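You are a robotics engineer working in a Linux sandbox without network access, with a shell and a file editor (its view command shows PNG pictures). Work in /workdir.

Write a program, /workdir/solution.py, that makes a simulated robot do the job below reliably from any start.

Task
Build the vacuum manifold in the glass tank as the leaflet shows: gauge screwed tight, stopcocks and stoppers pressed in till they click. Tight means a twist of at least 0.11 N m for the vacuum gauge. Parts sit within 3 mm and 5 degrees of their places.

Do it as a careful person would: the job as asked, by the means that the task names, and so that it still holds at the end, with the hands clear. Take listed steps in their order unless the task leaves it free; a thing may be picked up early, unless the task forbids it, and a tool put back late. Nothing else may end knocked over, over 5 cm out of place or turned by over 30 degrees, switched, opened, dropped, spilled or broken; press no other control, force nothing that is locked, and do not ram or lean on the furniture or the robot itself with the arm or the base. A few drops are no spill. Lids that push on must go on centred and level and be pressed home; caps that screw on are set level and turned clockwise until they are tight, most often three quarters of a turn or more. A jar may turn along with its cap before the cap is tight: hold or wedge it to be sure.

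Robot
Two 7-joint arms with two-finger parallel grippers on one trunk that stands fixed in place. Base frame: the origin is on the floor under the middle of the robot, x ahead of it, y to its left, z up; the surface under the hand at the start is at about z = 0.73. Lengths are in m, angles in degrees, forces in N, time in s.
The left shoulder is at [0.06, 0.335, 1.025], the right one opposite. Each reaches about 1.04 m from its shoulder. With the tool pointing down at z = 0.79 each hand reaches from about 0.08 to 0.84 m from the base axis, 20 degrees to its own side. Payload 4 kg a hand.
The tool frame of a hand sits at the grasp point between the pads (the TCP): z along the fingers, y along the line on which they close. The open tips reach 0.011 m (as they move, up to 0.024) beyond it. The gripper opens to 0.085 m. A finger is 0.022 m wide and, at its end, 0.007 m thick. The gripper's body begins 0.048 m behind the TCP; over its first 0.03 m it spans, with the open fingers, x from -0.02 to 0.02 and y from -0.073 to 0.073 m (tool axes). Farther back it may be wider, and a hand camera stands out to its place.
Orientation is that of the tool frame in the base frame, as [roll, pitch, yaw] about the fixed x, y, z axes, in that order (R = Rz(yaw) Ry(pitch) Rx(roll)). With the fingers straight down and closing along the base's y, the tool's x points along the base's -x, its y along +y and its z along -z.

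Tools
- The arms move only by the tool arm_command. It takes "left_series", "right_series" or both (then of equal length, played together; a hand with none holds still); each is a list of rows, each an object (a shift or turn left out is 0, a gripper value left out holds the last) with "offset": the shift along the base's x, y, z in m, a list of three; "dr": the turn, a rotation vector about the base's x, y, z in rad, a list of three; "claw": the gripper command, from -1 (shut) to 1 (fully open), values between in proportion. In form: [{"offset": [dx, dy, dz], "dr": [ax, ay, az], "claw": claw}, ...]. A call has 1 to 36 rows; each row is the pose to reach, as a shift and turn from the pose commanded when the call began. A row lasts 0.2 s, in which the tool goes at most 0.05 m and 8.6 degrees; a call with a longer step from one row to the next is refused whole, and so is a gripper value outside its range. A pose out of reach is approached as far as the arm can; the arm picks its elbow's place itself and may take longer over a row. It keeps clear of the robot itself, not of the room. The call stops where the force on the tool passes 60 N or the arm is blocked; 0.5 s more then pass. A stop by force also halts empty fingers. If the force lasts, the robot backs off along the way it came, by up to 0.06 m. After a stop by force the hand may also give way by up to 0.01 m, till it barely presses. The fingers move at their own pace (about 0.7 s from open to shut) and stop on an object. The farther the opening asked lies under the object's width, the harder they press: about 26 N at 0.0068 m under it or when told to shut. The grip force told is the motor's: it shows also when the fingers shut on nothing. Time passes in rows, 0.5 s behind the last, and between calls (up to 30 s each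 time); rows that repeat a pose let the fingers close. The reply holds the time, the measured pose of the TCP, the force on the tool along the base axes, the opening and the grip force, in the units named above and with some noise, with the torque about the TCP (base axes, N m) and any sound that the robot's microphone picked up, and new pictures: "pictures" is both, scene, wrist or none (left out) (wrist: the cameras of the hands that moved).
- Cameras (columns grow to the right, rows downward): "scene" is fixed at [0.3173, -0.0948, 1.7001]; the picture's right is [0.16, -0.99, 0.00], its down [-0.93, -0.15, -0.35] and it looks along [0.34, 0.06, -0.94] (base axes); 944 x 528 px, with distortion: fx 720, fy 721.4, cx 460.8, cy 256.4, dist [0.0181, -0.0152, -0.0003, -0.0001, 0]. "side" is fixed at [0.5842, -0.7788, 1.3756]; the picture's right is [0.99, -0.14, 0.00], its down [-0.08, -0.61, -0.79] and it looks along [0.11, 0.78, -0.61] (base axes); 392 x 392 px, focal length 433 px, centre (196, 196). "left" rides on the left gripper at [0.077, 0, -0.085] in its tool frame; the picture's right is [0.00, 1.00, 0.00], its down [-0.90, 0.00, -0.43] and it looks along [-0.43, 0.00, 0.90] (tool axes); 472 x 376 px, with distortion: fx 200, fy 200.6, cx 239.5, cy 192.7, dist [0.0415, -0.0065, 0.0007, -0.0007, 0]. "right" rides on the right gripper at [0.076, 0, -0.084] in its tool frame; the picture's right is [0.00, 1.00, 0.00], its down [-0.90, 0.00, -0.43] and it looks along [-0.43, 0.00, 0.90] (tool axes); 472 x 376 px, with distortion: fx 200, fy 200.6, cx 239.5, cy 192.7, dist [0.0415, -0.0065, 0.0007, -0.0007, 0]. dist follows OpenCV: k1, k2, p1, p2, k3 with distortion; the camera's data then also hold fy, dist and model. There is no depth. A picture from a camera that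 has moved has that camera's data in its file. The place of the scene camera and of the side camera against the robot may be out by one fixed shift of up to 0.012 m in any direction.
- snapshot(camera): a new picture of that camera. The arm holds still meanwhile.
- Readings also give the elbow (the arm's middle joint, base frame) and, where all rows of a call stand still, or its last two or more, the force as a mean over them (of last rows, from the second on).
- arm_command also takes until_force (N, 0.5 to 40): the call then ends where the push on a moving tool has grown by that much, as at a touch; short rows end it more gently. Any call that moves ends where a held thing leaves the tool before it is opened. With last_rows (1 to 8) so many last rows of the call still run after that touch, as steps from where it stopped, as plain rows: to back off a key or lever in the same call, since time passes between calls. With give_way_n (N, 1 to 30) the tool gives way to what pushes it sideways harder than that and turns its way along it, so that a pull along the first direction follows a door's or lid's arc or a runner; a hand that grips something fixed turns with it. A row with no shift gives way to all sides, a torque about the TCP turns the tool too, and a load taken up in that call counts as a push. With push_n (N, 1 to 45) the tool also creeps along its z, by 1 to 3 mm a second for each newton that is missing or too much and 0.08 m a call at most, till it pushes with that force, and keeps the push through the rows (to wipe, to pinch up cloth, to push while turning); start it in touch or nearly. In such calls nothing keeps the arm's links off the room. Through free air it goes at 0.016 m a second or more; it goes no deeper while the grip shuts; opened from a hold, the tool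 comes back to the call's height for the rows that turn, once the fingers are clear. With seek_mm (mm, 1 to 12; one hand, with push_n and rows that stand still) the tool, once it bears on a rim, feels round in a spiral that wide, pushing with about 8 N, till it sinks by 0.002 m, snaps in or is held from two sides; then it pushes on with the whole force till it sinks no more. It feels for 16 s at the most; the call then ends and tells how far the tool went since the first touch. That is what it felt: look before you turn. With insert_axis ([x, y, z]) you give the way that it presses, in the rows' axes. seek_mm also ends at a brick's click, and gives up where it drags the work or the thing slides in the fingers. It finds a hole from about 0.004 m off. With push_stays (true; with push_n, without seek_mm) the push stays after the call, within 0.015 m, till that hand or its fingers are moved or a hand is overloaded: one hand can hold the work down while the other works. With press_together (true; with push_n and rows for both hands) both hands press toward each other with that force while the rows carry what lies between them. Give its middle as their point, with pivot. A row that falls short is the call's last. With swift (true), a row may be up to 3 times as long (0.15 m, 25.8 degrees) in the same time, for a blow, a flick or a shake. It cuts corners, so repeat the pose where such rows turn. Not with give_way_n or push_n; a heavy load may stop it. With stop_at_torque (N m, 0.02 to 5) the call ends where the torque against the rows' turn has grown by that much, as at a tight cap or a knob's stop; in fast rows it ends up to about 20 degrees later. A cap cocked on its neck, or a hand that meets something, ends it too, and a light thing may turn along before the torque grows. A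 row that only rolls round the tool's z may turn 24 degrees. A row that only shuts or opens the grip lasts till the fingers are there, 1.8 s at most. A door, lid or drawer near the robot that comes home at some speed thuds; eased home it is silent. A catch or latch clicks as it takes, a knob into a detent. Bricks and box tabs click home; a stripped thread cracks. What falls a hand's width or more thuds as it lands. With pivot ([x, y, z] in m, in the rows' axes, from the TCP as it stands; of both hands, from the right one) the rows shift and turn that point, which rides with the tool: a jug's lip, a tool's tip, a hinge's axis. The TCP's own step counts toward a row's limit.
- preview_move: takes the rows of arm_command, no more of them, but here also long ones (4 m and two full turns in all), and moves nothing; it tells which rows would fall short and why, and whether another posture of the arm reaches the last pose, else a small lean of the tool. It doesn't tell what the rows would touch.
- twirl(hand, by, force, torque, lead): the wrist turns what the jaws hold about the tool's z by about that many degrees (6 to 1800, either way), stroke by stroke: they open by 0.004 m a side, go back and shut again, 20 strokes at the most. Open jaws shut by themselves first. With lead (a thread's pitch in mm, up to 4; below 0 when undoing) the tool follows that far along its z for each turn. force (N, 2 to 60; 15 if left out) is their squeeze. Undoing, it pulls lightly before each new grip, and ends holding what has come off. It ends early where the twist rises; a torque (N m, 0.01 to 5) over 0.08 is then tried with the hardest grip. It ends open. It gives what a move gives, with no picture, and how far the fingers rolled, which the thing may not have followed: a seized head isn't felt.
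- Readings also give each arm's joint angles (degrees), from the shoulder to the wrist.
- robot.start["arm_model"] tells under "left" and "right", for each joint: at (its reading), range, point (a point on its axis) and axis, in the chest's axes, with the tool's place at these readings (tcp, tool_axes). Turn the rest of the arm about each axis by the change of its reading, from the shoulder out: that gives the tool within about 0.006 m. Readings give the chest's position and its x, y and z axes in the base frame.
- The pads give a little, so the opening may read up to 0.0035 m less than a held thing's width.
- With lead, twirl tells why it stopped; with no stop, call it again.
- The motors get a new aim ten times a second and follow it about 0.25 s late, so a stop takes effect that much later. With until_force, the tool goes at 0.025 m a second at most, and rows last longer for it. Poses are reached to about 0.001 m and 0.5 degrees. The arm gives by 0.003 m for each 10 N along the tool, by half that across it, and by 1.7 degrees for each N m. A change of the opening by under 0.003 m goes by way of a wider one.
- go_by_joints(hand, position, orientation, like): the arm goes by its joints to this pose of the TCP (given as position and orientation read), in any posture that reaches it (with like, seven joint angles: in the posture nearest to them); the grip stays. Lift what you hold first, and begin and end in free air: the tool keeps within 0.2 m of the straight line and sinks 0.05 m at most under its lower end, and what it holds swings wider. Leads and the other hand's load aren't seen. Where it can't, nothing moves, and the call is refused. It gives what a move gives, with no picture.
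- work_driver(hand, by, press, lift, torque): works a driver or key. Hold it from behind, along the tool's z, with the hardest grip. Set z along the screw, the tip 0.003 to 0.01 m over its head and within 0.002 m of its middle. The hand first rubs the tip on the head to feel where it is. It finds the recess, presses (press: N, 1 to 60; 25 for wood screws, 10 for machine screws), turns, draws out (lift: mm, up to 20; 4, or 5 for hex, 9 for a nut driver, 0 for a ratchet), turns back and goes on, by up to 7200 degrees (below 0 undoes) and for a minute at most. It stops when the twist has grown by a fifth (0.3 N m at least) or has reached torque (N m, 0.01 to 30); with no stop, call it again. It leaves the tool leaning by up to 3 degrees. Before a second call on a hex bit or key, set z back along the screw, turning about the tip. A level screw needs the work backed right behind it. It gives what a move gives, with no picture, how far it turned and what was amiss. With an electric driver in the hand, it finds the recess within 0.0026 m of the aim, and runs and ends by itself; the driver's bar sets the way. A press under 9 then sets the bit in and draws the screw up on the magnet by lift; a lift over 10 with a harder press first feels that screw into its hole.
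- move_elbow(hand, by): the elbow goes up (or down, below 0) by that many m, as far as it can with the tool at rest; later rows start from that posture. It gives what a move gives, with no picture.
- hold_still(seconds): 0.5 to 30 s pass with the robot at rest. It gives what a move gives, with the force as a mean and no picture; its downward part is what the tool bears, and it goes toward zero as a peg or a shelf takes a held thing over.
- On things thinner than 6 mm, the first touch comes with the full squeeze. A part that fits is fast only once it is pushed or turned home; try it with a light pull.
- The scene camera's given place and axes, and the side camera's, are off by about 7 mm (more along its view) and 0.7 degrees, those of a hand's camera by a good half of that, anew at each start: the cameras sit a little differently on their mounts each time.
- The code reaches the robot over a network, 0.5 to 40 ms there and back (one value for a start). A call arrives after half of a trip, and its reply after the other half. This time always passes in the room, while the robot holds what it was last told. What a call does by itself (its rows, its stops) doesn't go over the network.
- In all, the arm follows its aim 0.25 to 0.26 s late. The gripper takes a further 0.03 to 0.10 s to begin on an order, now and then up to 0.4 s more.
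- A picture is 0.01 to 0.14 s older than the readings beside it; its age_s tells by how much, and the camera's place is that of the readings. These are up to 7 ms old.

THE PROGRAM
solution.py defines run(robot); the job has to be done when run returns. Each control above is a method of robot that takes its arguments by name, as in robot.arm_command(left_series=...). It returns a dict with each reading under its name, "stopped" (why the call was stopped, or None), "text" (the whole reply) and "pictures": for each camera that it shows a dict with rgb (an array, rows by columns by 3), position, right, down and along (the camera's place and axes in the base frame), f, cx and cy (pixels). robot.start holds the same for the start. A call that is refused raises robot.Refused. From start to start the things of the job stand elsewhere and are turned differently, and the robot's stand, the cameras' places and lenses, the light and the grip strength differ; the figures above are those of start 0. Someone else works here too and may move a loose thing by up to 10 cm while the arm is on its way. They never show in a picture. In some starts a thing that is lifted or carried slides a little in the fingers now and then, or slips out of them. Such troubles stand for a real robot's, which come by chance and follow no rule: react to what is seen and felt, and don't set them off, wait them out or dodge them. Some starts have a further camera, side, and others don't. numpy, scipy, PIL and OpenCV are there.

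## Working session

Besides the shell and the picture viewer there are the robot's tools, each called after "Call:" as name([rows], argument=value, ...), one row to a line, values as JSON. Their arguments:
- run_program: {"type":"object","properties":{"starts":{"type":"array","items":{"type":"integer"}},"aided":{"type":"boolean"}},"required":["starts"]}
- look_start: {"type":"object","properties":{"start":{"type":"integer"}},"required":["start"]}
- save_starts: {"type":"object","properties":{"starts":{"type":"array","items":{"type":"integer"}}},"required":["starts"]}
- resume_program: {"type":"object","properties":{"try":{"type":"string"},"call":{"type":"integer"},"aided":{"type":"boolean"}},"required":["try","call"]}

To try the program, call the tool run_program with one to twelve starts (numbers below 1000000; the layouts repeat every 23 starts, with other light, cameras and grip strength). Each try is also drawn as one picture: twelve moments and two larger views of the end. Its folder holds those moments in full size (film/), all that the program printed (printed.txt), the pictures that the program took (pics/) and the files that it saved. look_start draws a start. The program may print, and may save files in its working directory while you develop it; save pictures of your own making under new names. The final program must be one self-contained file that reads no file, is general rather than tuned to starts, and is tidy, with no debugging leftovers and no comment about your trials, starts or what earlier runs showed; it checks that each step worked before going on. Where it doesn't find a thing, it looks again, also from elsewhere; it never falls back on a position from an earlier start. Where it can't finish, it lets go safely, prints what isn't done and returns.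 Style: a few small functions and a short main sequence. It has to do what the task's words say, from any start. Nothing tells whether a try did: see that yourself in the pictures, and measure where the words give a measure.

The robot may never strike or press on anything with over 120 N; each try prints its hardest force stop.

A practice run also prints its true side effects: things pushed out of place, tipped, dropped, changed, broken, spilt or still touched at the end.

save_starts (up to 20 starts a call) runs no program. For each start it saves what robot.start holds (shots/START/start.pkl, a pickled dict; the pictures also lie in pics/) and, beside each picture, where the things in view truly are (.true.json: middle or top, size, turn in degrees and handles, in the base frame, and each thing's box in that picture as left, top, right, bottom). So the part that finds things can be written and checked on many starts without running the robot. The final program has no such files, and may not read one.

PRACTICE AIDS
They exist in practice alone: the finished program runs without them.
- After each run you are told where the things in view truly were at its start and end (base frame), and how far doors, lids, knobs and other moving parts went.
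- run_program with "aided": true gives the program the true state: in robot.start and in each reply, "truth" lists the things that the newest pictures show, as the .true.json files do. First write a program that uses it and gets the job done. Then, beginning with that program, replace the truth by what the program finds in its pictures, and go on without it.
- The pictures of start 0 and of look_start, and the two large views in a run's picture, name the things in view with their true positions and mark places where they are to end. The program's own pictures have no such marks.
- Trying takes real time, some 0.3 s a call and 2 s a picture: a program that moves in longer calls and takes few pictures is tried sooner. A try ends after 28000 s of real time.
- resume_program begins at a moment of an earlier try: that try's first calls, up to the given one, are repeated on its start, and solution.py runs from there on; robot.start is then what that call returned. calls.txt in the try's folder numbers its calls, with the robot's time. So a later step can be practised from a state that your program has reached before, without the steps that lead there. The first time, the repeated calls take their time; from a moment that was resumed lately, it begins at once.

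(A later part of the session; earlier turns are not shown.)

```bash
cd /workdir; cat src/a_head.py src/b_model.py src/c_view.py
```

```text
"""Build the vacuum manifold. Lengths are in mm, angles in degrees, poses are 4 x 4 matrices."""
import contextlib
import copy
import functools
import itertools
import re
from collections import Counter, namedtuple

import cv2
import numpy as np
from numpy.linalg import inv
from scipy import ndimage
from scipy.optimize import least_squares
from scipy.spatial import KDTree
from scipy.spatial.transform import Rotation, Slerp

X, Y, Z = np.eye(3)
HANDS = {'left': 1, 'right': -1}


# ---------------------------------------------------------------- geometry

def norm(v):
    return np.linalg.norm(v, axis=-1)


def unit(v):
    return np.asarray(v, float) / np.maximum(norm(v), 1e-9)[..., None]


def turn(vector):
    return Rotation.from_rotvec(vector, degrees=True).as_matrix()


def turn_of(matrix):
    return Rotation.from_matrix(matrix).as_rotvec(degrees=True)


def frame(place=(0, 0, 0), axes=np.eye(3)):
    pose = np.zeros((*np.broadcast_shapes(np.shape(place)[:-1], np.shape(axes)[:-2]), 4, 4))
    pose[..., :3, :3], pose[..., :3, 3], pose[..., 3, 3] = axes, place, 1
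    return pose


def shifted(pose, by):
    return frame(by) @ pose


def turned(pose, vector, about):
    return frame(about, turn(vector)) @ shifted(pose, -np.asarray(about))


def apply(pose, points):
    place = pose[..., None, :3, 3] if np.ndim(points) > 1 else pose[..., :3, 3]
    return points @ np.swapaxes(pose[..., :3, :3], -1, -2) + place


def local(pose, points):
    return apply(inv(pose), points)


def tilt(pose):
    return np.degrees(np.arccos(np.clip(pose[..., 2, 2], -1, 1)))


def gap(a, b):
    """The shift and the turn that lead from pose a to pose b."""
    return b[..., :3, 3] - a[..., :3, 3], turn_of(b[..., :3, :3] @ np.swapaxes(a[..., :3, :3], -1, -2))


def ramp(value, low, high):
    return np.clip((value - low) / (high - low), 0, 1)


def bearing(v):
    return np.degrees(np.arctan2(v[..., 1], v[..., 0]))


def heading(degrees):
    a = np.radians(degrees)
    return np.stack([np.cos(a), np.sin(a), 0 * a], -1)


def spread(low, high, step):
    return np.linspace(low, high, int(np.ceil(abs(high - low) / step)) + 1)


def lattice(*ranges):
    return np.stack(np.meshgrid(*ranges, indexing='ij'), -1).reshape(-1, len(ranges))


# ---------------------------------------------------------------- shapes of the parts

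Solid = namedtuple('Solid', 'round middle half colour')
CLEAR = ('glass', 'tube')
DIRECTIONS = unit(heading(np.arange(300) * 137.5) + Z * np.tan(np.arcsin(np.linspace(-0.997, 0.997, 300)))[:, None])


def rod(width, low, high, colour):
    return Solid(True, Z * (low + high) / 2, np.array([width, width, high - low]) / 2, colour)


def block(length, width, low, high, colour, x=0, y=0):
    return Solid(False, np.array([x, y, (low + high) / 2]), np.array([length, width, high - low]) / 2, colour)


def walls(length, width, thick, low, high, colour):
    return [part for s in (-1, 1) for part in (
        block(length, thick, low, high, colour, y=s * (width - thick) / 2),
        block(thick, width, low, high, colour, x=s * (length - thick) / 2))]


def distance_to(solid, points):
    out = np.abs(points - solid.middle)
    if solid.round:
        out = np.stack([norm(out[..., :2]), out[..., 2]], -1) - solid.half[1:]
    else:
        out = out - solid.half
    return norm(np.maximum(out, 0)) + np.minimum(out.max(-1), 0)


def ray_hit(solid, origin, rays):
    """How far along each ray it enters the solid; infinite for a miss."""
    o, d = origin - solid.middle, np.where(np.abs(rays) < 1e-9, 1e-9, rays)
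    enter, leave = (-np.sign(d) * solid.half - o) / d, (np.sign(d) * solid.half - o) / d
    enter, leave = enter.max(-1), leave.min(-1)
    if solid.round:
        a, b = np.sum(d[:, :2] ** 2, -1), d[:, :2] @ o[:2]
        root = np.sqrt(np.maximum(b * b - a * (o[:2] @ o[:2] - solid.half[0] ** 2), 0))
        enter, leave = np.maximum(enter, (-b - root) / a), np.minimum(leave, (-b + root) / a)
    return np.where((enter < leave) & (enter > 0), enter, np.inf)


def ring(radius, step):
    return heading(np.linspace(0, 360, max(8, int(6.3 * radius / step)), endpoint=False))


def edges_of(solid, step):
    """Rows of a point on an edge and the outward normals of the two faces that meet there."""
    if solid.round:
        return [(solid.middle + out * solid.half + Z * s * solid.half, out, Z * s)
                for s in (-1, 1) for out in ring(solid.half[0], step)]
    rows = []
    for (a, b, along), s, t in itertools.product(((X, Y, Z), (Y, Z, X), (Z, X, Y)), (-1, 1), (-1, 1)):
        for u in spread(-1, 1, step / (solid.half @ along))[1:-1]:
            rows.append((solid.middle + (s * a + t * b + u * along) * solid.half, s * a, t * b))
    return rows


def skin_of(solid, step):
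    """Rows of a point on the surface and the outward normal there."""
    if solid.round:
        sides = [(solid.middle + (out + Z * u) * solid.half, out) for out in ring(solid.half[0], step)
                 for u in spread(-1, 1, step / solid.half[2])]
        return sides + [(solid.middle + (out * r + Z * s) * solid.half, Z * s) for s in (-1, 1)
                        for r in spread(0, 1, step / solid.half[0])[1:] for out in ring(r * solid.half[0], step)]
    cells = lattice(*[spread(-1, 1, step / half) for half in solid.half])
    return [(solid.middle + cell * solid.half, out) for out in np.r_[np.eye(3), -np.eye(3)]
            for cell in cells[cells @ out > 0.999]]


class Shape:
    """Solids stacked along z from the foot, and holes (x, y, z, width) that show as circles."""

    def __init__(self, solids, holes=()):
        self.solids, self.holes = solids, np.reshape(holes, (-1, 4))
        self.opaque = [s for s in solids if s.colour not in CLEAR]
        self.height = max(s.middle[2] + s.half[2] for s in solids)
        self.middle = Z * self.height / 2
        self.radius = max(norm(np.abs(s.middle - self.middle) + s.half * [1, not s.round, 1]) for s in solids)
        self.small = self.radius < 50
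        drawn = [s for s in solids if s.colour != 'glass']
        point, a, b = np.moveaxis([row for s in drawn for row in edges_of(s, 2 if self.small else 5)], 1, 0)
        real = self.outside(point + (a - b) * 0.2, drawn) & self.outside(point + (b - a) * 0.2, drawn)
        rims = [(hole[:3] + out * hole[3] / 2, np.cross(Z, out)) for hole in self.holes for out in ring(hole[3] / 2, 3)]
        self.edges = np.concatenate([np.stack([point, np.cross(a, b)], 1)[real], np.reshape(rims, (-1, 2, 3))])
        rows = [(s.colour, *row) for s in solids for row in skin_of(s, 2.5 if self.small else 4)]
        colours, point, out = map(np.array, zip(*rows))
        bare = self.outside(point + out * 0.2, solids)
        self.skin, self.normals, self.colours = point[bare], out[bare], colours[bare]
        telling = ~np.isin(self.colours, ('glass', 'frit'))
        for hole in self.holes:
            telling &= (norm(self.skin[:, :2] - hole[:2]) > hole[3] / 2 + 0.5) | (self.skin[:, 2] < hole[2] - 0.1)
        some = np.random.default_rng(0).permutation(np.flatnonzero(telling))[:300]
        self.patches, self.patch_normals, self.patch_colours = self.skin[some], self.normals[some], self.colours[some]

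    @staticmethod
    def outside(points, solids):
        return np.all([distance_to(s, points) > 0 for s in solids], 0)

    def facing(self):
        """For each of DIRECTIONS, how much of each patch shows from there."""
        return np.array([np.maximum(self.patch_normals @ way, 0) * ~hidden(way * 400, self.patches, [Thing('', frame(), self)])
                         for way in DIRECTIONS])

    def outline(self, eye):
        """Points and directions of the edges, with the flanks of round solids as seen from the eye."""
        side = unit(np.cross(Z, eye))
        flanks = [(s.middle + (side * sign + Z * u) * s.half, Z) for s in self.solids if s.round
                  for sign in (-1, 1) for u in spread(-1, 1, 2 / s.half[2])[1:-1]]
        return np.moveaxis(np.concatenate([self.edges, np.reshape(flanks, (-1, 2, 3))]), 1, 0)


def cartridge(colour):
    return Shape([rod(5.6, 0, 10, 'tube'), rod(16, 10, 27, 'frit'), rod(16, 27, 61.5, 'tube'),
                  rod(19.4, 61.5, 70, colour)], [(0, 0, 70, 12.6)])


PORTS = (-73, -40, 40, 73)
STAND_ROW = (-54, -18, 18, 54)
STANDS = {'tube stand': 3.5, 'parts stand': 6.7}
CARTRIDGES = ('orange', 'green', 'purple', 'yellow')
SHAPES = {
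    'tank': Shape([block(220, 96, 0, 4, 'navy'), *walls(190, 60, 7, 4, 96, 'glass')]),
    'rack': Shape([block(173, 42.4, 0, 46, 'blue'), rod(14, 46, 79.5, 'blue')], [(x, 0, 46, 16.7) for x in PORTS]),
    'gasket': Shape([*walls(190, 60, 10.5, 6, 11, 'dark'), *walls(175, 45, 3, 0, 6, 'dark')]),
    'cover': Shape([block(190, 60, 5, 18, 'white'), block(167, 37, 0, 5, 'white')],
                   [(x, 0, 18, 6) for x in (0, *PORTS)]),
    'tube stand': Shape([block(148.5, 112, 0, 27, 'grey')], [(x, y, 27, 17) for y in (-28, 28) for x in STAND_ROW]),
    'parts stand': Shape([block(148.5, 111, 0, 15, 'grey')],
                         [(x, y, 15, d) for y, d in ((-4.2, 12.6), (-39.2, 6)) for x in STAND_ROW] + [(0, 38, 15, 6)]),
    'tube': Shape([rod(14, 0, 2, 'glass'), rod(16, 2, 75, 'tube')]),
    'gauge': Shape([rod(5.6, 0, 8, 'brass'), rod(13.2, 8, 20, 'brass'), rod(32, 20, 23.3, 'dark'),
                    rod(37.7, 23.3, 39.6, 'dark'), rod(33.8, 39.6, 40, 'white')]),
    'stopcock': Shape([rod(5.6, 0, 9, 'white'), rod(14.5, 9, 33, 'white'), block(3.5, 7, 12.3, 22.2, 'red', y=-9.2)],
                      [(0, 0, 33, 6.6)]),
    'stopper': Shape([rod(11.6, 0, 7, 'dark'), rod(17.8, 7, 19, 'dark')]),
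    **{colour: cartridge(colour) for colour in CARTRIDGES},
}


class Hull:
    """A shape that is only ever in the way: its solids and points on them."""
    small, holes = False, ()

    def __init__(self, solids, steps):
        self.solids = self.opaque = solids
        skin = np.array([point for s, step in zip(solids, steps) for point, _ in skin_of(s, step)])
        self.skin = np.unique(skin[np.min([distance_to(s, skin) for s in solids], 0) > -0.1].round(1), axis=0)
        self.middle = (self.skin.min(0) + self.skin.max(0)) / 2
        self.radius = norm(self.skin - self.middle).max()


def fingertip(opening):
    """How far the tips reach beyond the tool's origin."""
    return np.sqrt(57.5 ** 2 - (opening / 2 - 5.7) ** 2) - 33


@functools.cache
def hand_shape(opening):
    tip = fingertip(opening)
    fingers = [block(width, thick, tip - 38, tip - back, 'hand', y=side * (opening + thick) / 2)
               for width, thick, back in ((22, 7.5, 0), (16, 13, 7), (28, 22, 30)) for side in (-1, 1)]
    body = [block(40, opening + 66, tip - 60, tip - 36, 'hand'), block(40, max(128, opening + 62), -101, tip - 55, 'hand'),
            block(24, 40, -120, -79, 'hand', x=-47), block(39, 30, -115, -80, 'hand', x=81.5),
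            block(88, 92, -166, -141, 'hand', x=44), rod(76, -141, -95, 'hand'), rod(94, -360, -141, 'hand')]
    return Hull(fingers + body, [4] * 6 + [8] + [10] * 3 + [14, 14, 20])


class Thing:
    def __init__(self, kind, pose, shape=None):
        self.kind, self.pose, self.shape = kind, pose, shape or SHAPES[kind]
        self.score, self.exact, self.base = 1, True, None

    @property
    def skin(self):
        return apply(self.pose, self.shape.skin)

    @property
    def middle(self):
        return apply(self.pose, self.shape.middle)

    def hits(self, eye, rays, solids):
        """For each of these solids, how far from the eye each ray enters it."""
        eye, rays = local(self.pose, eye), rays @ self.pose[:3, :3]
        return np.reshape([ray_hit(s, eye, rays) for s in solids], (len(solids), len(rays)))


def hidden(eye, points, things):
    """Which of the points the things hide from the eye."""
    rays, far = unit(points - eye), norm(points - eye)
    result = np.zeros(len(points), bool)
    for thing in things:
        near = norm(np.cross(rays, thing.middle - eye)) < thing.shape.radius
        if near.any():
            result[near] |= (thing.hits(eye, rays[near], thing.shape.opaque) < far[near] - 0.7).any(0)
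    return result


MARKS = {'gauge': [('white', Z * 40, 32), ('dark', Z * 30, 36), ('brass', Z * 11, 12)],
         'stopcock': [('white', Z * 25, 13), ('red', [0, -10, 17], 7)],
         'stopper': [('dark', Z * 12, 18)], 'tube': [('tube', Z * 37, 18)],
         **{colour: [(colour, Z * 66, 16)] for colour in CARTRIDGES}}
TABLE = 730


def spins(kind, step=15):
    """The turns about its own axis at which a part looks different."""
    return frame(axes=turn(np.outer(range(0, 360 if kind == 'stopcock' else 1, step), Z)))


def set_down(kind, axes):
    return frame(Z * -(SHAPES[kind].skin @ axes[2]).min(), axes)


@functools.cache
def resting_poses(kind):
    """The ways in which a small part can rest on a level surface at z = 0."""
    poses = [set_down(kind, turn(X * lean) @ spin[:3, :3]) for lean in (0, 180) for spin in spins(kind)]
    rolls = (70, 125, 180, 235, 290) if kind == 'stopcock' else (0,)
    for lean, roll, angle in itertools.product((65, 90) if kind == 'gauge' else (90,), rolls, range(0, 360, 15)):
        poses.append(set_down(kind, turn(Z * angle) @ turn(X * lean) @ turn(Z * roll)))
    return poses


def homes(stand, kind, play=10):
    """The poses, in the stand's frame, in which such a part can stand in its holes with at most this play."""
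    skin, poses = SHAPES[kind].skin, []
    for x, y, top, width in stand.shape.holes if stand.kind in STANDS else ():
        out = norm(skin[:, :2]) * 2
        stem = skin[out > width, 2].min(initial=top)
        if stem > 3 and width - out[skin[:, 2] < stem].max() < play:
            poses.append(frame((x, y, max(top - stem, STANDS[stand.kind]))))
    return poses


def family(kind):
    return 'cartridge' if kind in CARTRIDGES else kind


def support(point, things):
    """The height of the surface under a point."""
    falls = [t.hits(point + Z * 5, -Z[None], t.shape.opaque).min(initial=np.inf) for t in things
             if not t.shape.small and t.kind != 'leaflet']
    return max(TABLE, point[2] + 5 - min(falls, default=np.inf))


def overlap(a, b):
    """Whether a takes up room that b has, leaving aside b's holes."""
    if norm(a.middle - b.middle) > a.shape.radius + b.shape.radius:
        return False
    points = local(b.pose, apply(a.pose, a.shape.skin - a.shape.normals * 2))
    inside = np.min([distance_to(s, points) for s in b.shape.solids], 0) < 0
    for hole in b.shape.holes[:0 if b.shape.small else None]:
        inside &= norm(points[:, :2] - hole[:2]) > hole[3] / 2 + 1
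    return inside.mean() > 0.06


def motions(shifts=(), turns=()):
    """Rows of a shift and a turn: the ways in which a fit may move a thing, each as long as is usual for it."""
    return np.array([[*shift, 0, 0, 0] for shift in shifts] + [[0, 0, 0, *turning] for turning in turns], float)


def slack_of(thing):
    """The motions of a thing that rests where it is."""
    axis = thing.pose[:3, 2]
    if abs(axis[2]) > 0.99:
        return motions([X * 10, Y * 10], [axis * 15 * (not thing.shape.small)])
    return motions([X * 10, Y * 10, Z], [Z * 20, np.cross(Z, axis) * 8, axis * 15 * (thing.kind == 'stopcock')])

# ---------------------------------------------------------------- pictures

def camera_pose(picture):
    axes = np.column_stack([picture[k] for k in ('right', 'down', 'along')])
    return frame(np.array(picture['position']) * 1000, Rotation.from_matrix(axes).as_matrix())


class View:
    """A picture from a hand's camera with the lens's distortion taken out. The camera is said to ride in its
    socket on the tool; mount is the shift and turn by which it sits otherwise."""

    def __init__(self, hand, picture, tool, opening, socket, mount):
        lens = np.array([[picture['f'], 0, picture['cx'] - 0.5],
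                         [0, picture.get('fy', picture['f']), picture['cy'] - 0.5], [0, 0, 1]])
        size = picture['rgb'].shape[1::-1]
        maps = cv2.initUndistortRectifyMap(lens, np.array(picture.get('dist', [0] * 5), float), None, lens, size,
                                           cv2.CV_32FC1)
        self.rgb = cv2.remap(picture['rgb'], *maps, cv2.INTER_CUBIC, borderMode=cv2.BORDER_REPLICATE)
        self.valid = (maps[0] > 1) & (maps[0] < size[0] - 2) & (maps[1] > 1) & (maps[1] < size[1] - 2)
        self.hand, self.lens, self.smooth = hand, lens, cv2.GaussianBlur(np.float32(self.rgb), (0, 0), 0.5)
        self.given, self.tool = tool @ socket, tool
        self.remount(mount)
        self.valid &= ~self.fingers(tool, opening)

    def fingers(self, tool, opening):
        """The pixels that the hand itself may cover."""
        tip, half = fingertip(opening), opening / 2
        pad = [(11, half, tip), (11, half + 8, tip), (-11, half, tip), (11, half, tip - 38), (11, half + 14, tip - 25)]
        links = [(12, half + 1, tip - 36), (14, half + 24, tip - 28), (14, 80, -48), (14, 80, -80), (20, 9, -62)]
        palm = [(20, 0, -48), (20, 40, -48), (20, 40, -80), (20, 0, -80)]
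        mask = np.zeros(self.valid.shape, np.uint8)
        for corners, side in itertools.product((pad, links, palm), (-1, 1)):
            pixels = self.pixels(apply(tool, np.multiply(corners, [1, side, 1])))
            cv2.fillConvexPoly(mask, cv2.convexHull(np.int32(pixels)), 1)
        return cv2.dilate(mask, np.ones((5, 5))) > 0

    def remount(self, mount):
        self.mount, self.pose = mount, self.given @ frame(mount[:3], turn(mount[3:]))
        self.eye, self.on_hand = self.pose[:3, 3], inv(self.tool) @ self.pose

    def in_hand(self):
        """The same view in the frame of the tool."""
        view = copy.copy(self)
        view.pose, view.eye = self.on_hand, self.on_hand[:3, 3]
        return view

    def shows(self, points, things):
        return self.sees(self.pixels(points)) & ~hidden(self.eye, points, things)

    def pixels(self, points, pose=None):
        seen = local(self.pose if pose is None else pose, points) @ self.lens.T
        return seen[..., :2] / np.maximum(seen[..., 2:], 1)

    def bearings(self, pixels):
        return unit(np.c_[pixels, np.ones(len(pixels))] @ inv(self.lens).T)

    def rays(self, pixels):
        return self.bearings(pixels) @ self.pose[:3, :3].T

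    def sees(self, pixels):
        column, row = np.moveaxis(np.rint(np.clip(pixels, 0, np.array(self.valid.shape[::-1]) - 1)).astype(int), -1, 0)
        return self.valid[row, column]

    def worth(self, points, distance, pose=None):
        """How well the camera, here or at the given poses, sees each point: 1 from within that distance."""
        far = norm(local(self.pose if pose is None else pose, points))
        return self.sees(self.pixels(points, pose)) * np.minimum(distance / far, 1) ** 3


def sample(image, pixels):
    rows = np.float32(pixels).reshape(len(pixels), -1, 2)
    return cv2.remap(image, rows, None, cv2.INTER_LINEAR).reshape(pixels.shape[:-1] + image.shape[2:])


def find_edges(view, thing, things, reach):
    """For the thing's visible edge points: the point, the way in space in which a shift of 1 mm moves it by
    the most pixels across its edge, how many pixels off the picture has that edge, and how strong it is."""
    points, along = thing.shape.outline(local(thing.pose, view.eye))
    points, along = apply(thing.pose, points), along @ thing.pose[:3, :3].T
    keep = view.shows(points, [thing] + [t for t in things if t is not thing])
    points, along = points[keep], along[keep]
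    if not len(points):
        return np.zeros((0, 8))
    pixels = view.pixels(points)
    across = unit(view.pixels(points + along * 0.1) - pixels)[:, ::-1] * [1, -1]
    gain = np.sum((view.pixels(points[:, None] + np.eye(3) * 0.1) - pixels[:, None]) * across[:, None], -1) * 10
    steps = np.arange(-reach - 1, reach + 1.1, 0.5)
    profile = sample(view.smooth, pixels[:, None] + across[:, None] * steps[:, None])
    slope, steps = norm(profile[:, 2:] - profile[:, :-2]), steps[1:-1]
    before, here, after = slope[:, :-2], slope[:, 1:-1], slope[:, 2:]
    peaks = here * (here >= before) * (here > after)
    best = np.arange(len(points)), np.argmax(peaks * np.exp(-(steps[1:-1] / reach) ** 2), 1)
    between = (after - before)[best] / np.maximum((2 * here - before - after)[best], 1e-3) / 4
    return np.c_[points, gain, steps[1:-1][best[1]] + np.clip(between, -0.3, 0.3), peaks[best]]


def slopes_of(rows, about):
    """How many pixels each edge point moves for a shift along, and a turn about, x, y and z."""
    return np.c_[rows[:, 3:6], np.radians(np.cross(rows[:, :3] - about, rows[:, 3:6]))]


def best_step(slopes, rows, reach, moved=0):
    """The step that best closes the offsets of the edges, strays aside, and how well each edge then agrees."""
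    off, strength, step = rows[:, 6], np.minimum(rows[:, 7] / 20, 1), np.zeros(slopes.shape[1])
    for width in (reach, reach / 2, reach / 3):
        weights = strength ** 2 / (1 + ((off - slopes @ step) / width) ** 2) ** 2
        step = np.linalg.solve(slopes.T * weights @ slopes + np.eye(len(step)), slopes.T @ (weights * off) - moved)
    return step, strength * (np.abs(off - slopes @ step) < 0.8)


def fit(thing, views, things, slack, reaches=(4, 3, 2, 1.5), pads=None):
    """Move the thing, by the motions in slack, till its edges lie on those of the pictures. Returns the share
    of its edges that the pictures show: if it is large or held between pads, the lesser of two directions'."""
    about, moved = thing.middle if pads is None else pads, 0
    for reach in reaches:
        rows = np.concatenate([find_edges(view, thing, things, reach) for view in views])
        if len(rows) < 12:
            return 0
        step, agreement = best_step(slopes_of(rows, about) @ slack.T, rows, reach, moved)
        shift, turning = np.split(step @ slack, 2)
        thing.pose, moved, about = shifted(turned(thing.pose, turning, about), shift), moved + step, about + shift
    if thing.shape.small and pads is None:
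        return agreement.mean()
    across = (unit(rows[:, 3:6]) @ (views[0] if thing.shape.small else thing).pose[:3, :2]) ** 2
    return min((agreement @ across + 5 * agreement.mean()) / (across.sum(0) + 5))


def best_fit(thing, starts, views, things, pads=None):
    """A copy of the thing, fitted from the best of these pairs of a pose and a slack; a far move counts against one."""
    options = [Thing(thing.kind, pose) for pose, _ in starts]
    for option, (_, slack) in zip(options, starts):
        option.score = fit(option, views, things, slack, pads=pads)
        option.score -= np.interp(norm(option.skin - thing.skin).max(), (1.5, 6, 40), (0, 0.08, 0.25))
    return max(options, key=lambda option: option.score)


def nearest_views(views, point, things, count):
    return sorted((v for v in views if v.shows(point[None], things)[0]), key=lambda v: norm(v.eye - point))[:count]


def refine(views, things):
    """Fit the places of the things and the mounts of the cameras, all at once, to the views."""
    usual, slacks = np.array([2, 2, 2, 0.2, 0.2, 0.2]), [slack_of(thing) for thing in things]
    cuts = np.cumsum([6, 6] + [len(slack) for slack in slacks])
    for reach in (3, 2, 1.5, 1.5):
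        rows, slopes = [], []
        for i, thing in enumerate(things):
            for view in nearest_views(views, thing.middle, [t for t in things if t is not thing], 10):
                rows.append(find_edges(view, thing, things, reach))
                slopes.append(np.zeros((len(rows[-1]), cuts[-1])))
                parts, axes = np.split(slopes[-1], cuts, 1), np.kron(np.eye(2), view.pose[:3, :3])
                parts[list(HANDS).index(view.hand)][:] = -slopes_of(rows[-1], view.eye) @ axes * usual
                parts[2 + i][:] = slopes_of(rows[-1], thing.middle) @ slacks[i].T
        steps = np.split(best_step(np.concatenate(slopes), np.concatenate(rows), reach)[0], cuts)
        for view in views:
            view.remount(view.mount + steps[list(HANDS).index(view.hand)] * usual)
        for thing, slack, step in zip(things, slacks, steps[2:]):
            thing.pose = shifted(turned(thing.pose, (step @ slack)[3:], thing.middle), (step @ slack)[:3])


def matches(views):
    """Features that two views share: the views' numbers, the two bearings and how exact they are."""
    sift = cv2.SIFT_create(contrastThreshold=0.015, enable_precise_upscale=True)
    found = [sift.detectAndCompute(cv2.cvtColor(v.rgb, cv2.COLOR_RGB2GRAY), np.uint8(v.valid)) for v in views]
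    rows = []
    for i, j in itertools.combinations(range(len(views)), 2):
        for best, second in cv2.BFMatcher().knnMatch(found[i][1], found[j][1], k=2):
            if best.distance < 0.75 * second.distance:
                a, b = found[i][0][best.queryIdx], found[j][0][best.trainIdx]
                rows.append((i, j, *views[i].bearings([a.pt])[0], *views[j].bearings([b.pt])[0],
                             norm([1.4, a.size / 4, b.size / 4]) / views[i].lens[0, 0]))
    rows = np.array(rows)
    return rows[:, 0].astype(int), rows[:, 1].astype(int), rows[:, 2:5], rows[:, 5:8], rows[:, 8]


def calibrate(views):
    """Work out how each camera truly sits on its hand. Returns the places of the features that tell it."""
    i, j, a, b, blur = matches(views)

    def rays(mounts):
        for view in views:
            view.remount(dict(zip(HANDS, mounts.reshape(2, 6)))[view.hand])
        poses = np.array([view.pose for view in views])
        return (poses[i, :3, 3], poses[j, :3, 3] - poses[i, :3, 3],
                np.einsum('nij,nj->ni', poses[i, :3, :3], a), np.einsum('nij,nj->ni', poses[j, :3, :3], b))

    def misses(mounts):
        _, base, one, two = rays(mounts)
        first, second = np.cross(unit(base), one), np.cross(unit(base), two)
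        return np.sum(first * two, 1) / np.sqrt(np.sum(first ** 2 + second ** 2, 1) / 2 + 1e-9) / blur

    mounts, usual = np.zeros(12), np.tile([6, 6, 6, 0.6, 0.6, 0.6], 2)
    for gate in (15, 3, 0.8):
        good = np.abs(misses(mounts)) < gate
        mounts = least_squares(lambda m: np.r_[misses(m)[good], 0.2 * m / usual], mounts, loss='cauchy',
                               f_scale=gate / 4, x_scale=usual).x
    eye, base, one, two = rays(mounts)
    normal = np.cross(one, two)
    far = np.sum(np.cross(base, two) * normal, 1) / np.maximum(norm(normal) ** 2, 1e-9)
    return (eye + one * far[:, None])[good & (far > 50) & (norm(normal) > 0.15)]
```

```bash
cd /workdir; cat src/d_find.py src/e_room.py
```

```text
# ---------------------------------------------------------------- finding things

HUES = {'orange': (5, 7, 0.7), 'yellow': (19, 8, 0.6), 'green': (112, 30, 0.3), 'purple': (-119, 25, 0.3),
        'red': (-24, 14, 0.35), 'blue': (180, 20, 0.55), 'brass': (13, 10, 0.55)}
CLASSES = ('dark', 'white', 'grey', 'navy', *HUES, 'table', 'tube')
CELL = 3


def tones(rgb):
    """Lightness, yellowness and greenness, on a log scale."""
    red, green, blue = np.moveaxis(np.log(rgb + 4), -1, 0)
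    return np.stack([(red + green + blue) / 3, red - blue, green - (red + blue) / 2], -1)


def table_tone(samples, guess):
    for _ in range(3):
        alike = (np.abs(samples - guess) < [0.5, 0.07, 0.04]).all(-1)
        guess = np.median(samples[alike], 0) if alike.sum() > 200 else guess
    return guess


def usual_table_tone(views):
    """The table is the yellowest of the large surfaces in front of the robot."""
    ground = lattice(spread(400, 850, 6), spread(-300, 350, 6), [TABLE])
    samples = np.concatenate([tones(sample(v.smooth, v.pixels(ground)[v.sees(v.pixels(ground))])) for v in views])
    return table_tone(samples, np.median(samples[samples[:, 1] > np.percentile(samples[:, 1], 65)], 0))


def classify(view, usual):
    """For each pixel, how well it suits each of CLASSES."""
    tone = tones(view.smooth)
    light, yellow, green = np.moveaxis(tone - np.float32(table_tone(tone[view.valid][::5], usual)), -1, 0)
    strength, hue = np.hypot(yellow + 0.13, green + 0.04), np.degrees(np.arctan2(green + 0.04, yellow + 0.13))
    plain = ramp(strength, 0.45, 0.3)
    layers = [plain * ramp(np.clip(-1.5 * yellow, 0, 0.3) - light, 0.42, 0.62),
              plain * ramp(light - yellow, 0.25, 0.42),
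              plain * ramp(yellow, -0.06, -0.14) * ramp(np.abs(light), 0.5, 0.3),
              ramp(yellow, -0.14, -0.24) * ramp(light, -0.05, -0.2) * ramp(strength, 0.8, 0.6)]
    for middle, width, least in HUES.values():
        layers.append(ramp(strength, least * 0.6, least) * ramp(np.abs((hue - middle + 180) % 360 - 180), width * 1.5, width * 0.7))
    layers.append(ramp(np.abs(yellow - 0.03), 0.13, 0.08) * ramp(np.abs(green), 0.06, 0.04) * ramp(light, -0.7, -0.5))
    layers.append(np.maximum(layers[1], layers[2]))
    view.classes = np.uint8(np.stack(layers, -1) * 255)


def backdrop(view, things):
    """For each pixel, the height at which its ray meets one of the things (infinite on the hand), and its
    classes of colour, of which those that this thing explains count for little."""
    rows, columns = view.valid.shape
    rays = view.rays(lattice(np.arange(0.5, rows, 2), np.arange(0.5, columns, 2))[:, ::-1])
    far, explained = np.full(len(rays), 1e4), np.zeros((len(rays), len(CLASSES)), np.uint8)
    for thing in things:
        near = np.flatnonzero(norm(np.cross(rays, thing.middle - view.eye)) < thing.shape.radius)
        for solid, hit in zip(thing.shape.opaque, thing.hits(view.eye, rays[near], thing.shape.opaque)):
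            first = near[hit < far[near]]
            far[first] = hit[hit < far[near]]
            explained[first] = np.isin(CLASSES, (*CLASSES[:4], 'tube') if thing.kind == 'leaflet' else solid.colour)
        points = local(thing.pose, view.eye + rays[near] * far[near, None])
        for hole in thing.shape.holes:
            explained[near[norm(points - hole[:3]) < hole[3] / 2 + 1], CLASSES.index('dark')] = 1
    heights = np.float32(np.where(far < 1e4, view.eye[2] + rays[:, 2] * far, 0))
    heights, explained = (cv2.resize(cv2.dilate(a.reshape((rows + 1) // 2, (columns + 1) // 2, -1), np.ones((2, 2))),
                                     (columns, rows), interpolation=cv2.INTER_NEAREST) for a in (heights, explained))
    return np.where(view.valid, heights, 1e4), np.minimum(view.classes, 255 - 165 * explained)


class Search:
    """Looks for things in a set of views, round the given points and among the things known (the leaflet first)."""

    def __init__(self, views, points, known):
        self.views, self.known = views, known
        xs, ys = (np.arange(low - 45, high + 45, CELL) for low, high in zip(points.min(0)[:2], points.max(0)))
        self.ground = lattice(xs, ys, [0]).reshape(len(xs), -1, 3)
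        self.backdrops, self.levels = {view: backdrop(view, known) for view in views}, {}

    def likely(self, points):
        """Parts are seldom beside the table."""
        return 1 - 0.2 * ramp(np.abs(local(table_frame(self.known[0]), points)[..., 0]), TABLE_HALF + 5, TABLE_HALF + 30)

    def votes(self, z):
        """For each cell at this height, the share of the views that show each class there."""
        if z not in self.levels:
            total = count = 0
            for view, (heights, classes) in self.backdrops.items():
                pixels = np.float32(view.pixels(self.ground + Z * z))
                seen = cv2.remap(np.float32(heights < z + 1), pixels, None, cv2.INTER_NEAREST)
                total, count = total + cv2.remap(classes, pixels, None, cv2.INTER_NEAREST) * seen[..., None], count + seen
            self.levels[z] = np.float16(total / 255 / np.maximum(count, min(2.5, len(self.views)))[..., None])
        return self.levels[z]

    def likeness(self, kind, poses, views):
        """For each pose: the share of the shape's surface that the views show in its colour, and that area."""
        shape, poses = SHAPES[kind], np.array(poses)
        points = np.einsum('mij,kj->mki', poses[:, :3, :3], shape.patches) + poses[:, None, :3, 3]
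        normals = np.einsum('mij,kj->mki', poses[:, :3, :3], shape.patch_normals)
        colours = np.array([CLASSES.index(c) for c in shape.patch_colours])
        weights = np.where(np.isin(shape.patch_colours, ('white', 'grey', 'navy')), normals[..., 2] > 0.3, 1.0)
        weights *= np.where(shape.patch_colours == 'tube', 0.3, np.where(shape.patch_colours == 'red', 3, 1))
        good = area = 0
        for view in views:
            pixels = np.rint(np.clip(view.pixels(points), 0, np.array(view.valid.shape[::-1]) - 1)).astype(int)
            row, column = pixels[..., 1], pixels[..., 0]
            facing = shape.facing[np.argmax(local(poses, view.eye) @ DIRECTIONS.T, 1)] * weights
            heights, classes = self.backdrops[view]
            facing *= heights[row, column] < points[..., 2] + 1
            good, area = good + np.sum(facing * classes[row, column, colours], 1) / 255, area + facing.sum(1)
        return good / (area + 1), area

    def judge(self, kind, pose, views, reaches):
        """The thing fitted to the views from this pose on, with a score from 0 to 1."""
        thing = Thing(kind, pose)
        edges = fit(thing, views, self.known, slack_of(thing), reaches)
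        like = self.likeness(kind, [thing.pose], views)[0][0]
        thing.score = edges * ramp(like, 0.05, 0.55) * (1 - 0.1 * (tilt(pose) > 1)) * self.likely(thing.middle)
        return thing

    def large_candidates(self, kind):
        """Match the outline of the top face, at every turn, with the votes for its colour."""
        solid = SHAPES[kind].solids[0]
        top = solid.middle[2] + solid.half[2]
        votes = np.float32(self.votes(TABLE + top)[..., CLASSES.index(solid.colour)])
        span = np.arange(-44, 45) * CELL
        best, turns = np.full(votes.shape, -1.0), np.zeros(votes.shape)
        for angle in range(0, 180, 3):
            points = lattice(span, span, [top - 1]) @ turn(Z * angle)
            away = np.min([distance_to(s, points) for s in SHAPES[kind].opaque], 0).reshape(len(span), -1)
            inside, around = away < 0, (away > 1) & (away < 12)
            match = cv2.filter2D(votes, -1, np.float32(inside / inside.sum() - around / around.sum()),
                                 borderType=cv2.BORDER_CONSTANT)
            turns[match > best], best = angle, np.maximum(best, match)
        for cell in summits(best, 15, 0.2, 3):
            place = self.ground[cell] + Z * TABLE
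            views = nearest_views(self.views, place + Z * top, self.known, 8)
            for flip in (0, 180) if kind == 'parts stand' else (0,):
                if views:
                    yield self.judge(kind, frame(place, turn(Z * (turns[cell] + flip))), views, (8, 5, 3, 2, 1.5))

    def blobs(self, colour, width):
        heights = TABLE + np.arange(7, 140, 7)
        votes = np.float32([self.votes(z)[..., CLASSES.index(colour)] for z in heights])
        blur = np.array([0.5, width / CELL / 3.5, width / CELL / 3.5])
        contrast = ndimage.gaussian_filter(votes, blur) - 0.7 * ndimage.gaussian_filter(votes, blur * [1, 2.5, 2.5])
        cells = summits(contrast * self.likely(self.ground) ** 3, (5, 5, 5), 0.1, 60)
        return [self.ground[cell[1:]] + Z * heights[cell[0]] for cell in cells]

    def guesses(self, kind):
        """Poses in which the part rests with one of its marks on a blob of that colour, blob by blob."""
        resting = np.array(resting_poses(kind))
        for colour, mark, width in MARKS[kind]:
            options = []
            for blob in self.blobs(colour, width):
                floor = TABLE if kind == 'tube' else support(blob, self.known)
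                poses = shifted(resting, (blob - apply(resting, mark)) * [1, 1, 0] + Z * floor)
                options.append(poses[np.abs(apply(poses, mark)[:, 2] - blob[2]) < 14 + width / 4])
            yield from [poses for poses in options if len(poses)][:20]

    def small_candidates(self, kind):
        groups = [(stand.pose @ pose[None], 4 * (kind != 'tube')) for stand in self.known for pose in homes(stand, kind)]
        for poses, doubt in groups + [(poses, 6) for poses in self.guesses(kind)]:
            views = nearest_views(self.views, apply(poses[0], SHAPES[kind].middle * 1.5), self.known, 6)
            order = self.ranked(kind, poses, views) if views else poses[:0]
            for pose in [*order[tilt(order) < 1][:1], *order[tilt(order) > 1][:4]]:
                pose = self.ranked(kind, shifted(pose, lattice(*[spread(-doubt, doubt, 2)] * 2, [0])), views)[0]
                pose = self.ranked(kind, pose @ spins(kind), views)[0]
                if self.likeness(kind, [pose], views)[0][0] > 0.4:
                    thing = self.judge(kind, pose, views, (3, 2, 1.5))
                    yield thing
                    if thing.score > 0.8:
                        break

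    def ranked(self, kind, poses, views):
        share, area = self.likeness(kind, poses, views)
        return poses[np.argsort((0.4 - share) * area)]

    def find(self, wanted):
        """The best of the candidates for the wanted kinds (a list with repeats) that leave room for each other."""
        wanted, found = list(wanted), []
        candidates = [thing for kind in dict.fromkeys(wanted)
                      for thing in (self.small_candidates if SHAPES[kind].small else self.large_candidates)(kind)]
        for thing in sorted(candidates, key=lambda t: -t.score):
            if thing.score > 0.4 and thing.kind in wanted and not any(overlap(thing, t) for t in self.known + found):
                wanted.remove(thing.kind)
                follow_lever(thing, nearest_views(self.views, thing.middle, self.known, 4))
                found.append(thing)
        return found


def face_front(tank, views):
    """Turn the tank's frame so that -y points to the side with the white lettering."""
    def lettering(side):
        strips = [apply(tank.pose, lattice(spread(-half, half, 2), side * spread(35, 43, 1), [4])) for half in (38, 100)]
        middle, whole = (np.array([tones(sample(v.smooth, v.pixels(strip)))[:, 0] for v in views]) for strip in strips)
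        return np.median(middle.mean(1) - np.median(whole, 1))

    views = [view for view in views if view.sees(view.pixels(tank.skin)).mean() > 0.8] or views
    if lettering(1) > lettering(-1):
        tank.pose = tank.pose @ frame(axes=turn(Z * 180))


def summits(values, size, least, count):
    cells = np.argwhere((values == ndimage.maximum_filter(values, size)) & (values > least))
    return sorted(map(tuple, cells), key=lambda cell: -values[cell])[:count]



def lever_turn(stopcock, view):
    """By how much a stopcock is turned from its pose, going by the red of its lever, and how exactly that is told."""
    middle = apply(stopcock.pose, Z * 17)
    span = spread(-1, 1, 0.04) * 15 * view.lens[0, 0] / local(view.pose, middle)[2]
    pixels = view.pixels(middle) + lattice(span, span)
    pixels = pixels[view.sees(pixels)]
    red = sample(view.classes, pixels)[:, CLASSES.index('red')] / 255 if len(pixels) else np.zeros(0)
    if red.sum() < 20:
        return 0, np.inf
    rays, angles, centres = view.rays(pixels), np.arange(-60, 61, 5), []
    for spin in frame(axes=turn(np.outer(angles, Z))):
        *body, lever = Thing('stopcock', stopcock.pose @ spin).hits(view.eye, rays, stopcock.shape.solids)
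        shown = lever < np.min(body, 0)
        centres.append(pixels[shown].mean(0) if 0.5 < shown.sum() / red.sum() < 2 else (1e3, 1e3))
    offsets = np.array(centres) - red @ pixels / red.sum()
    best = np.clip(np.argmin(norm(offsets)), 1, len(angles) - 2)
    slope = (offsets[best + 1] - offsets[best - 1]) / 10
    if norm(offsets[best]) > 2 or norm(slope) > 1:
        return 0, np.inf
    return angles[best] - offsets[best] @ slope / (slope @ slope), 0.3 / norm(slope)


def follow_lever(thing, views):
    """Turn a stopcock about its axis to where the views show its lever. Returns whether they do so clearly."""
    if thing.kind != 'stopcock':
        return True
    angles, doubts = np.transpose([(0.0, 12.0), *[lever_turn(thing, view) for view in views]])
    thing.pose = thing.pose @ frame(axes=turn(Z * np.average(angles, weights=doubts ** -2)))
    return np.sum(doubts ** -2) > 2.5 ** -2

# ---------------------------------------------------------------- what is in the way

LEAFLET = Hull([Solid(False, np.array([0, 177, -3]), np.array([213, 173, 5]), 'white')], [4])
TABLE_HALF = 345
NEVER = 1000


def shown(views, points, colour):
    """How far the views that see each of the points show this class of colour there."""
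    seen = np.array([view.sees(view.pixels(points)) for view in views])
    values = np.array([sample(view.classes, view.pixels(points))[:, CLASSES.index(colour)] for view in views])
    return np.sum(values * seen, 0) / np.maximum(seen.sum(0), 1) / 255


def find_leaflet(views, cloud):
    """The leaning plane that holds the most features; its sides are where the table shows again."""
    points = cloud[(cloud[:, 2] > TABLE + 15) & (cloud[:, 2] < TABLE + 400) & (norm(cloud[:, :2]) < 1200)]
    a, b, c = points[np.random.default_rng(0).integers(len(points), size=(3, 600))]
    normals = unit(np.cross(b - a, c - a))
    near = np.abs(np.einsum('kij,kj->ki', points - a[:, None], normals)) < 4
    points = points[near[np.argmax(near.sum(1) * (np.abs(np.abs(normals[:, 2]) - 0.5) < 0.3))]]
    middle = points.mean(0)
    normal = np.linalg.svd(points - middle, full_matrices=False)[2][2]
    across = unit(np.cross(Z, normal * np.sign(normal[2])))
    up = np.cross(normal * np.sign(normal[2]), across)
    pose = frame(middle - up * (middle[2] - TABLE) / up[2], np.column_stack([across, up, np.cross(across, up)]))
    steps = np.arange(-300, 301)
    table = shown(views, apply(pose, lattice(steps, [12], [0])), 'table')
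    beside = np.convolve(table, np.r_[np.ones(25), -np.ones(25), np.zeros(370), -np.ones(25), np.ones(25)], 'same')
    return Thing('leaflet', shifted(pose, across * steps[240 + np.argmax(beside[240:-240])]), LEAFLET)


def table_frame(leaflet):
    """At the middle of the leaflet's foot: x along it, y away from the reader."""
    across = leaflet.pose[:3, 0]
    return frame(leaflet.pose[:3, 3], np.column_stack([across, np.cross(Z, across), Z]))


def table_points(leaflet, step):
    """Points on the table and a little beyond it, but for those under the leaflet."""
    points = lattice(spread(-TABLE_HALF - 50, TABLE_HALF + 50, step), spread(-380, 190, step), [15])
    return apply(table_frame(leaflet), points[(points[:, 1] < -5) | (np.abs(points[:, 0]) > 225)])


def surroundings(leaflet):
    """Heights for a Relief: the wall behind the table, and that with room for other people's things beside it."""
    cells = lattice(*map(np.arange, Relief.SIZE), [0]) * Relief.STEP + [*Relief.CORNER, 0]
    across, back, _ = local(table_frame(leaflet), cells).T
    out, wall = np.abs(across) - TABLE_HALF, TABLE + 2000 * (back > 205)
    beside = wall + 160 * ramp(out, 20, 60) + 180 * ramp(out, 110, 200) * (cells[:, 0] > 530)
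    return wall.reshape(Relief.SIZE), beside.reshape(Relief.SIZE)


class Relief:
    """The height of what stands in each cell of the floor plan, grown sideways by each of MARGINS."""
    MARGINS, CROWDING = (0, 2, 4, 8, 14), np.array([NEVER, 6, 2.5, 1, 0.3, 0])
    STEP, CORNER, SIZE = 2, np.array([0, -800]), (620, 800)

    def __init__(self, things, floor=TABLE):
        heights, points = np.full(self.SIZE, floor, np.float32), np.concatenate([thing.skin for thing in things])
        np.maximum.at(heights.reshape(-1), self.cells(points), np.float32(points[:, 2]))
        discs = [np.uint8(norm(lattice(*[spread(-m, m, self.STEP)] * 2)) < m + 1).reshape(m + 1, -1) for m in self.MARGINS]
        self.layers = np.array([cv2.dilate(heights, disc).reshape(-1) for disc in discs])

    def cells(self, points):
        row, column = (np.clip(np.int32((points[..., i] - self.CORNER[i]) / self.STEP + 0.5), 0, self.SIZE[i] - 1)
                       for i in (0, 1))
        return row * self.SIZE[1] + column

    def depth(self, points, margin=14):
        """How far the points would have to rise to pass over everything with this margin."""
        return np.max(self.layers[self.MARGINS.index(margin)][self.cells(points)] - points[..., 2], -1)

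    def crowding(self, points):
        """What speaks against lowering the points to where they are: the more, the closer they pass to things."""
        cells, heights = self.cells(points), np.float32(points[..., 2])
        return self.CROWDING[sum(np.max(layer[cells] - heights, -1) < -1.5 for layer in self.layers)]
```

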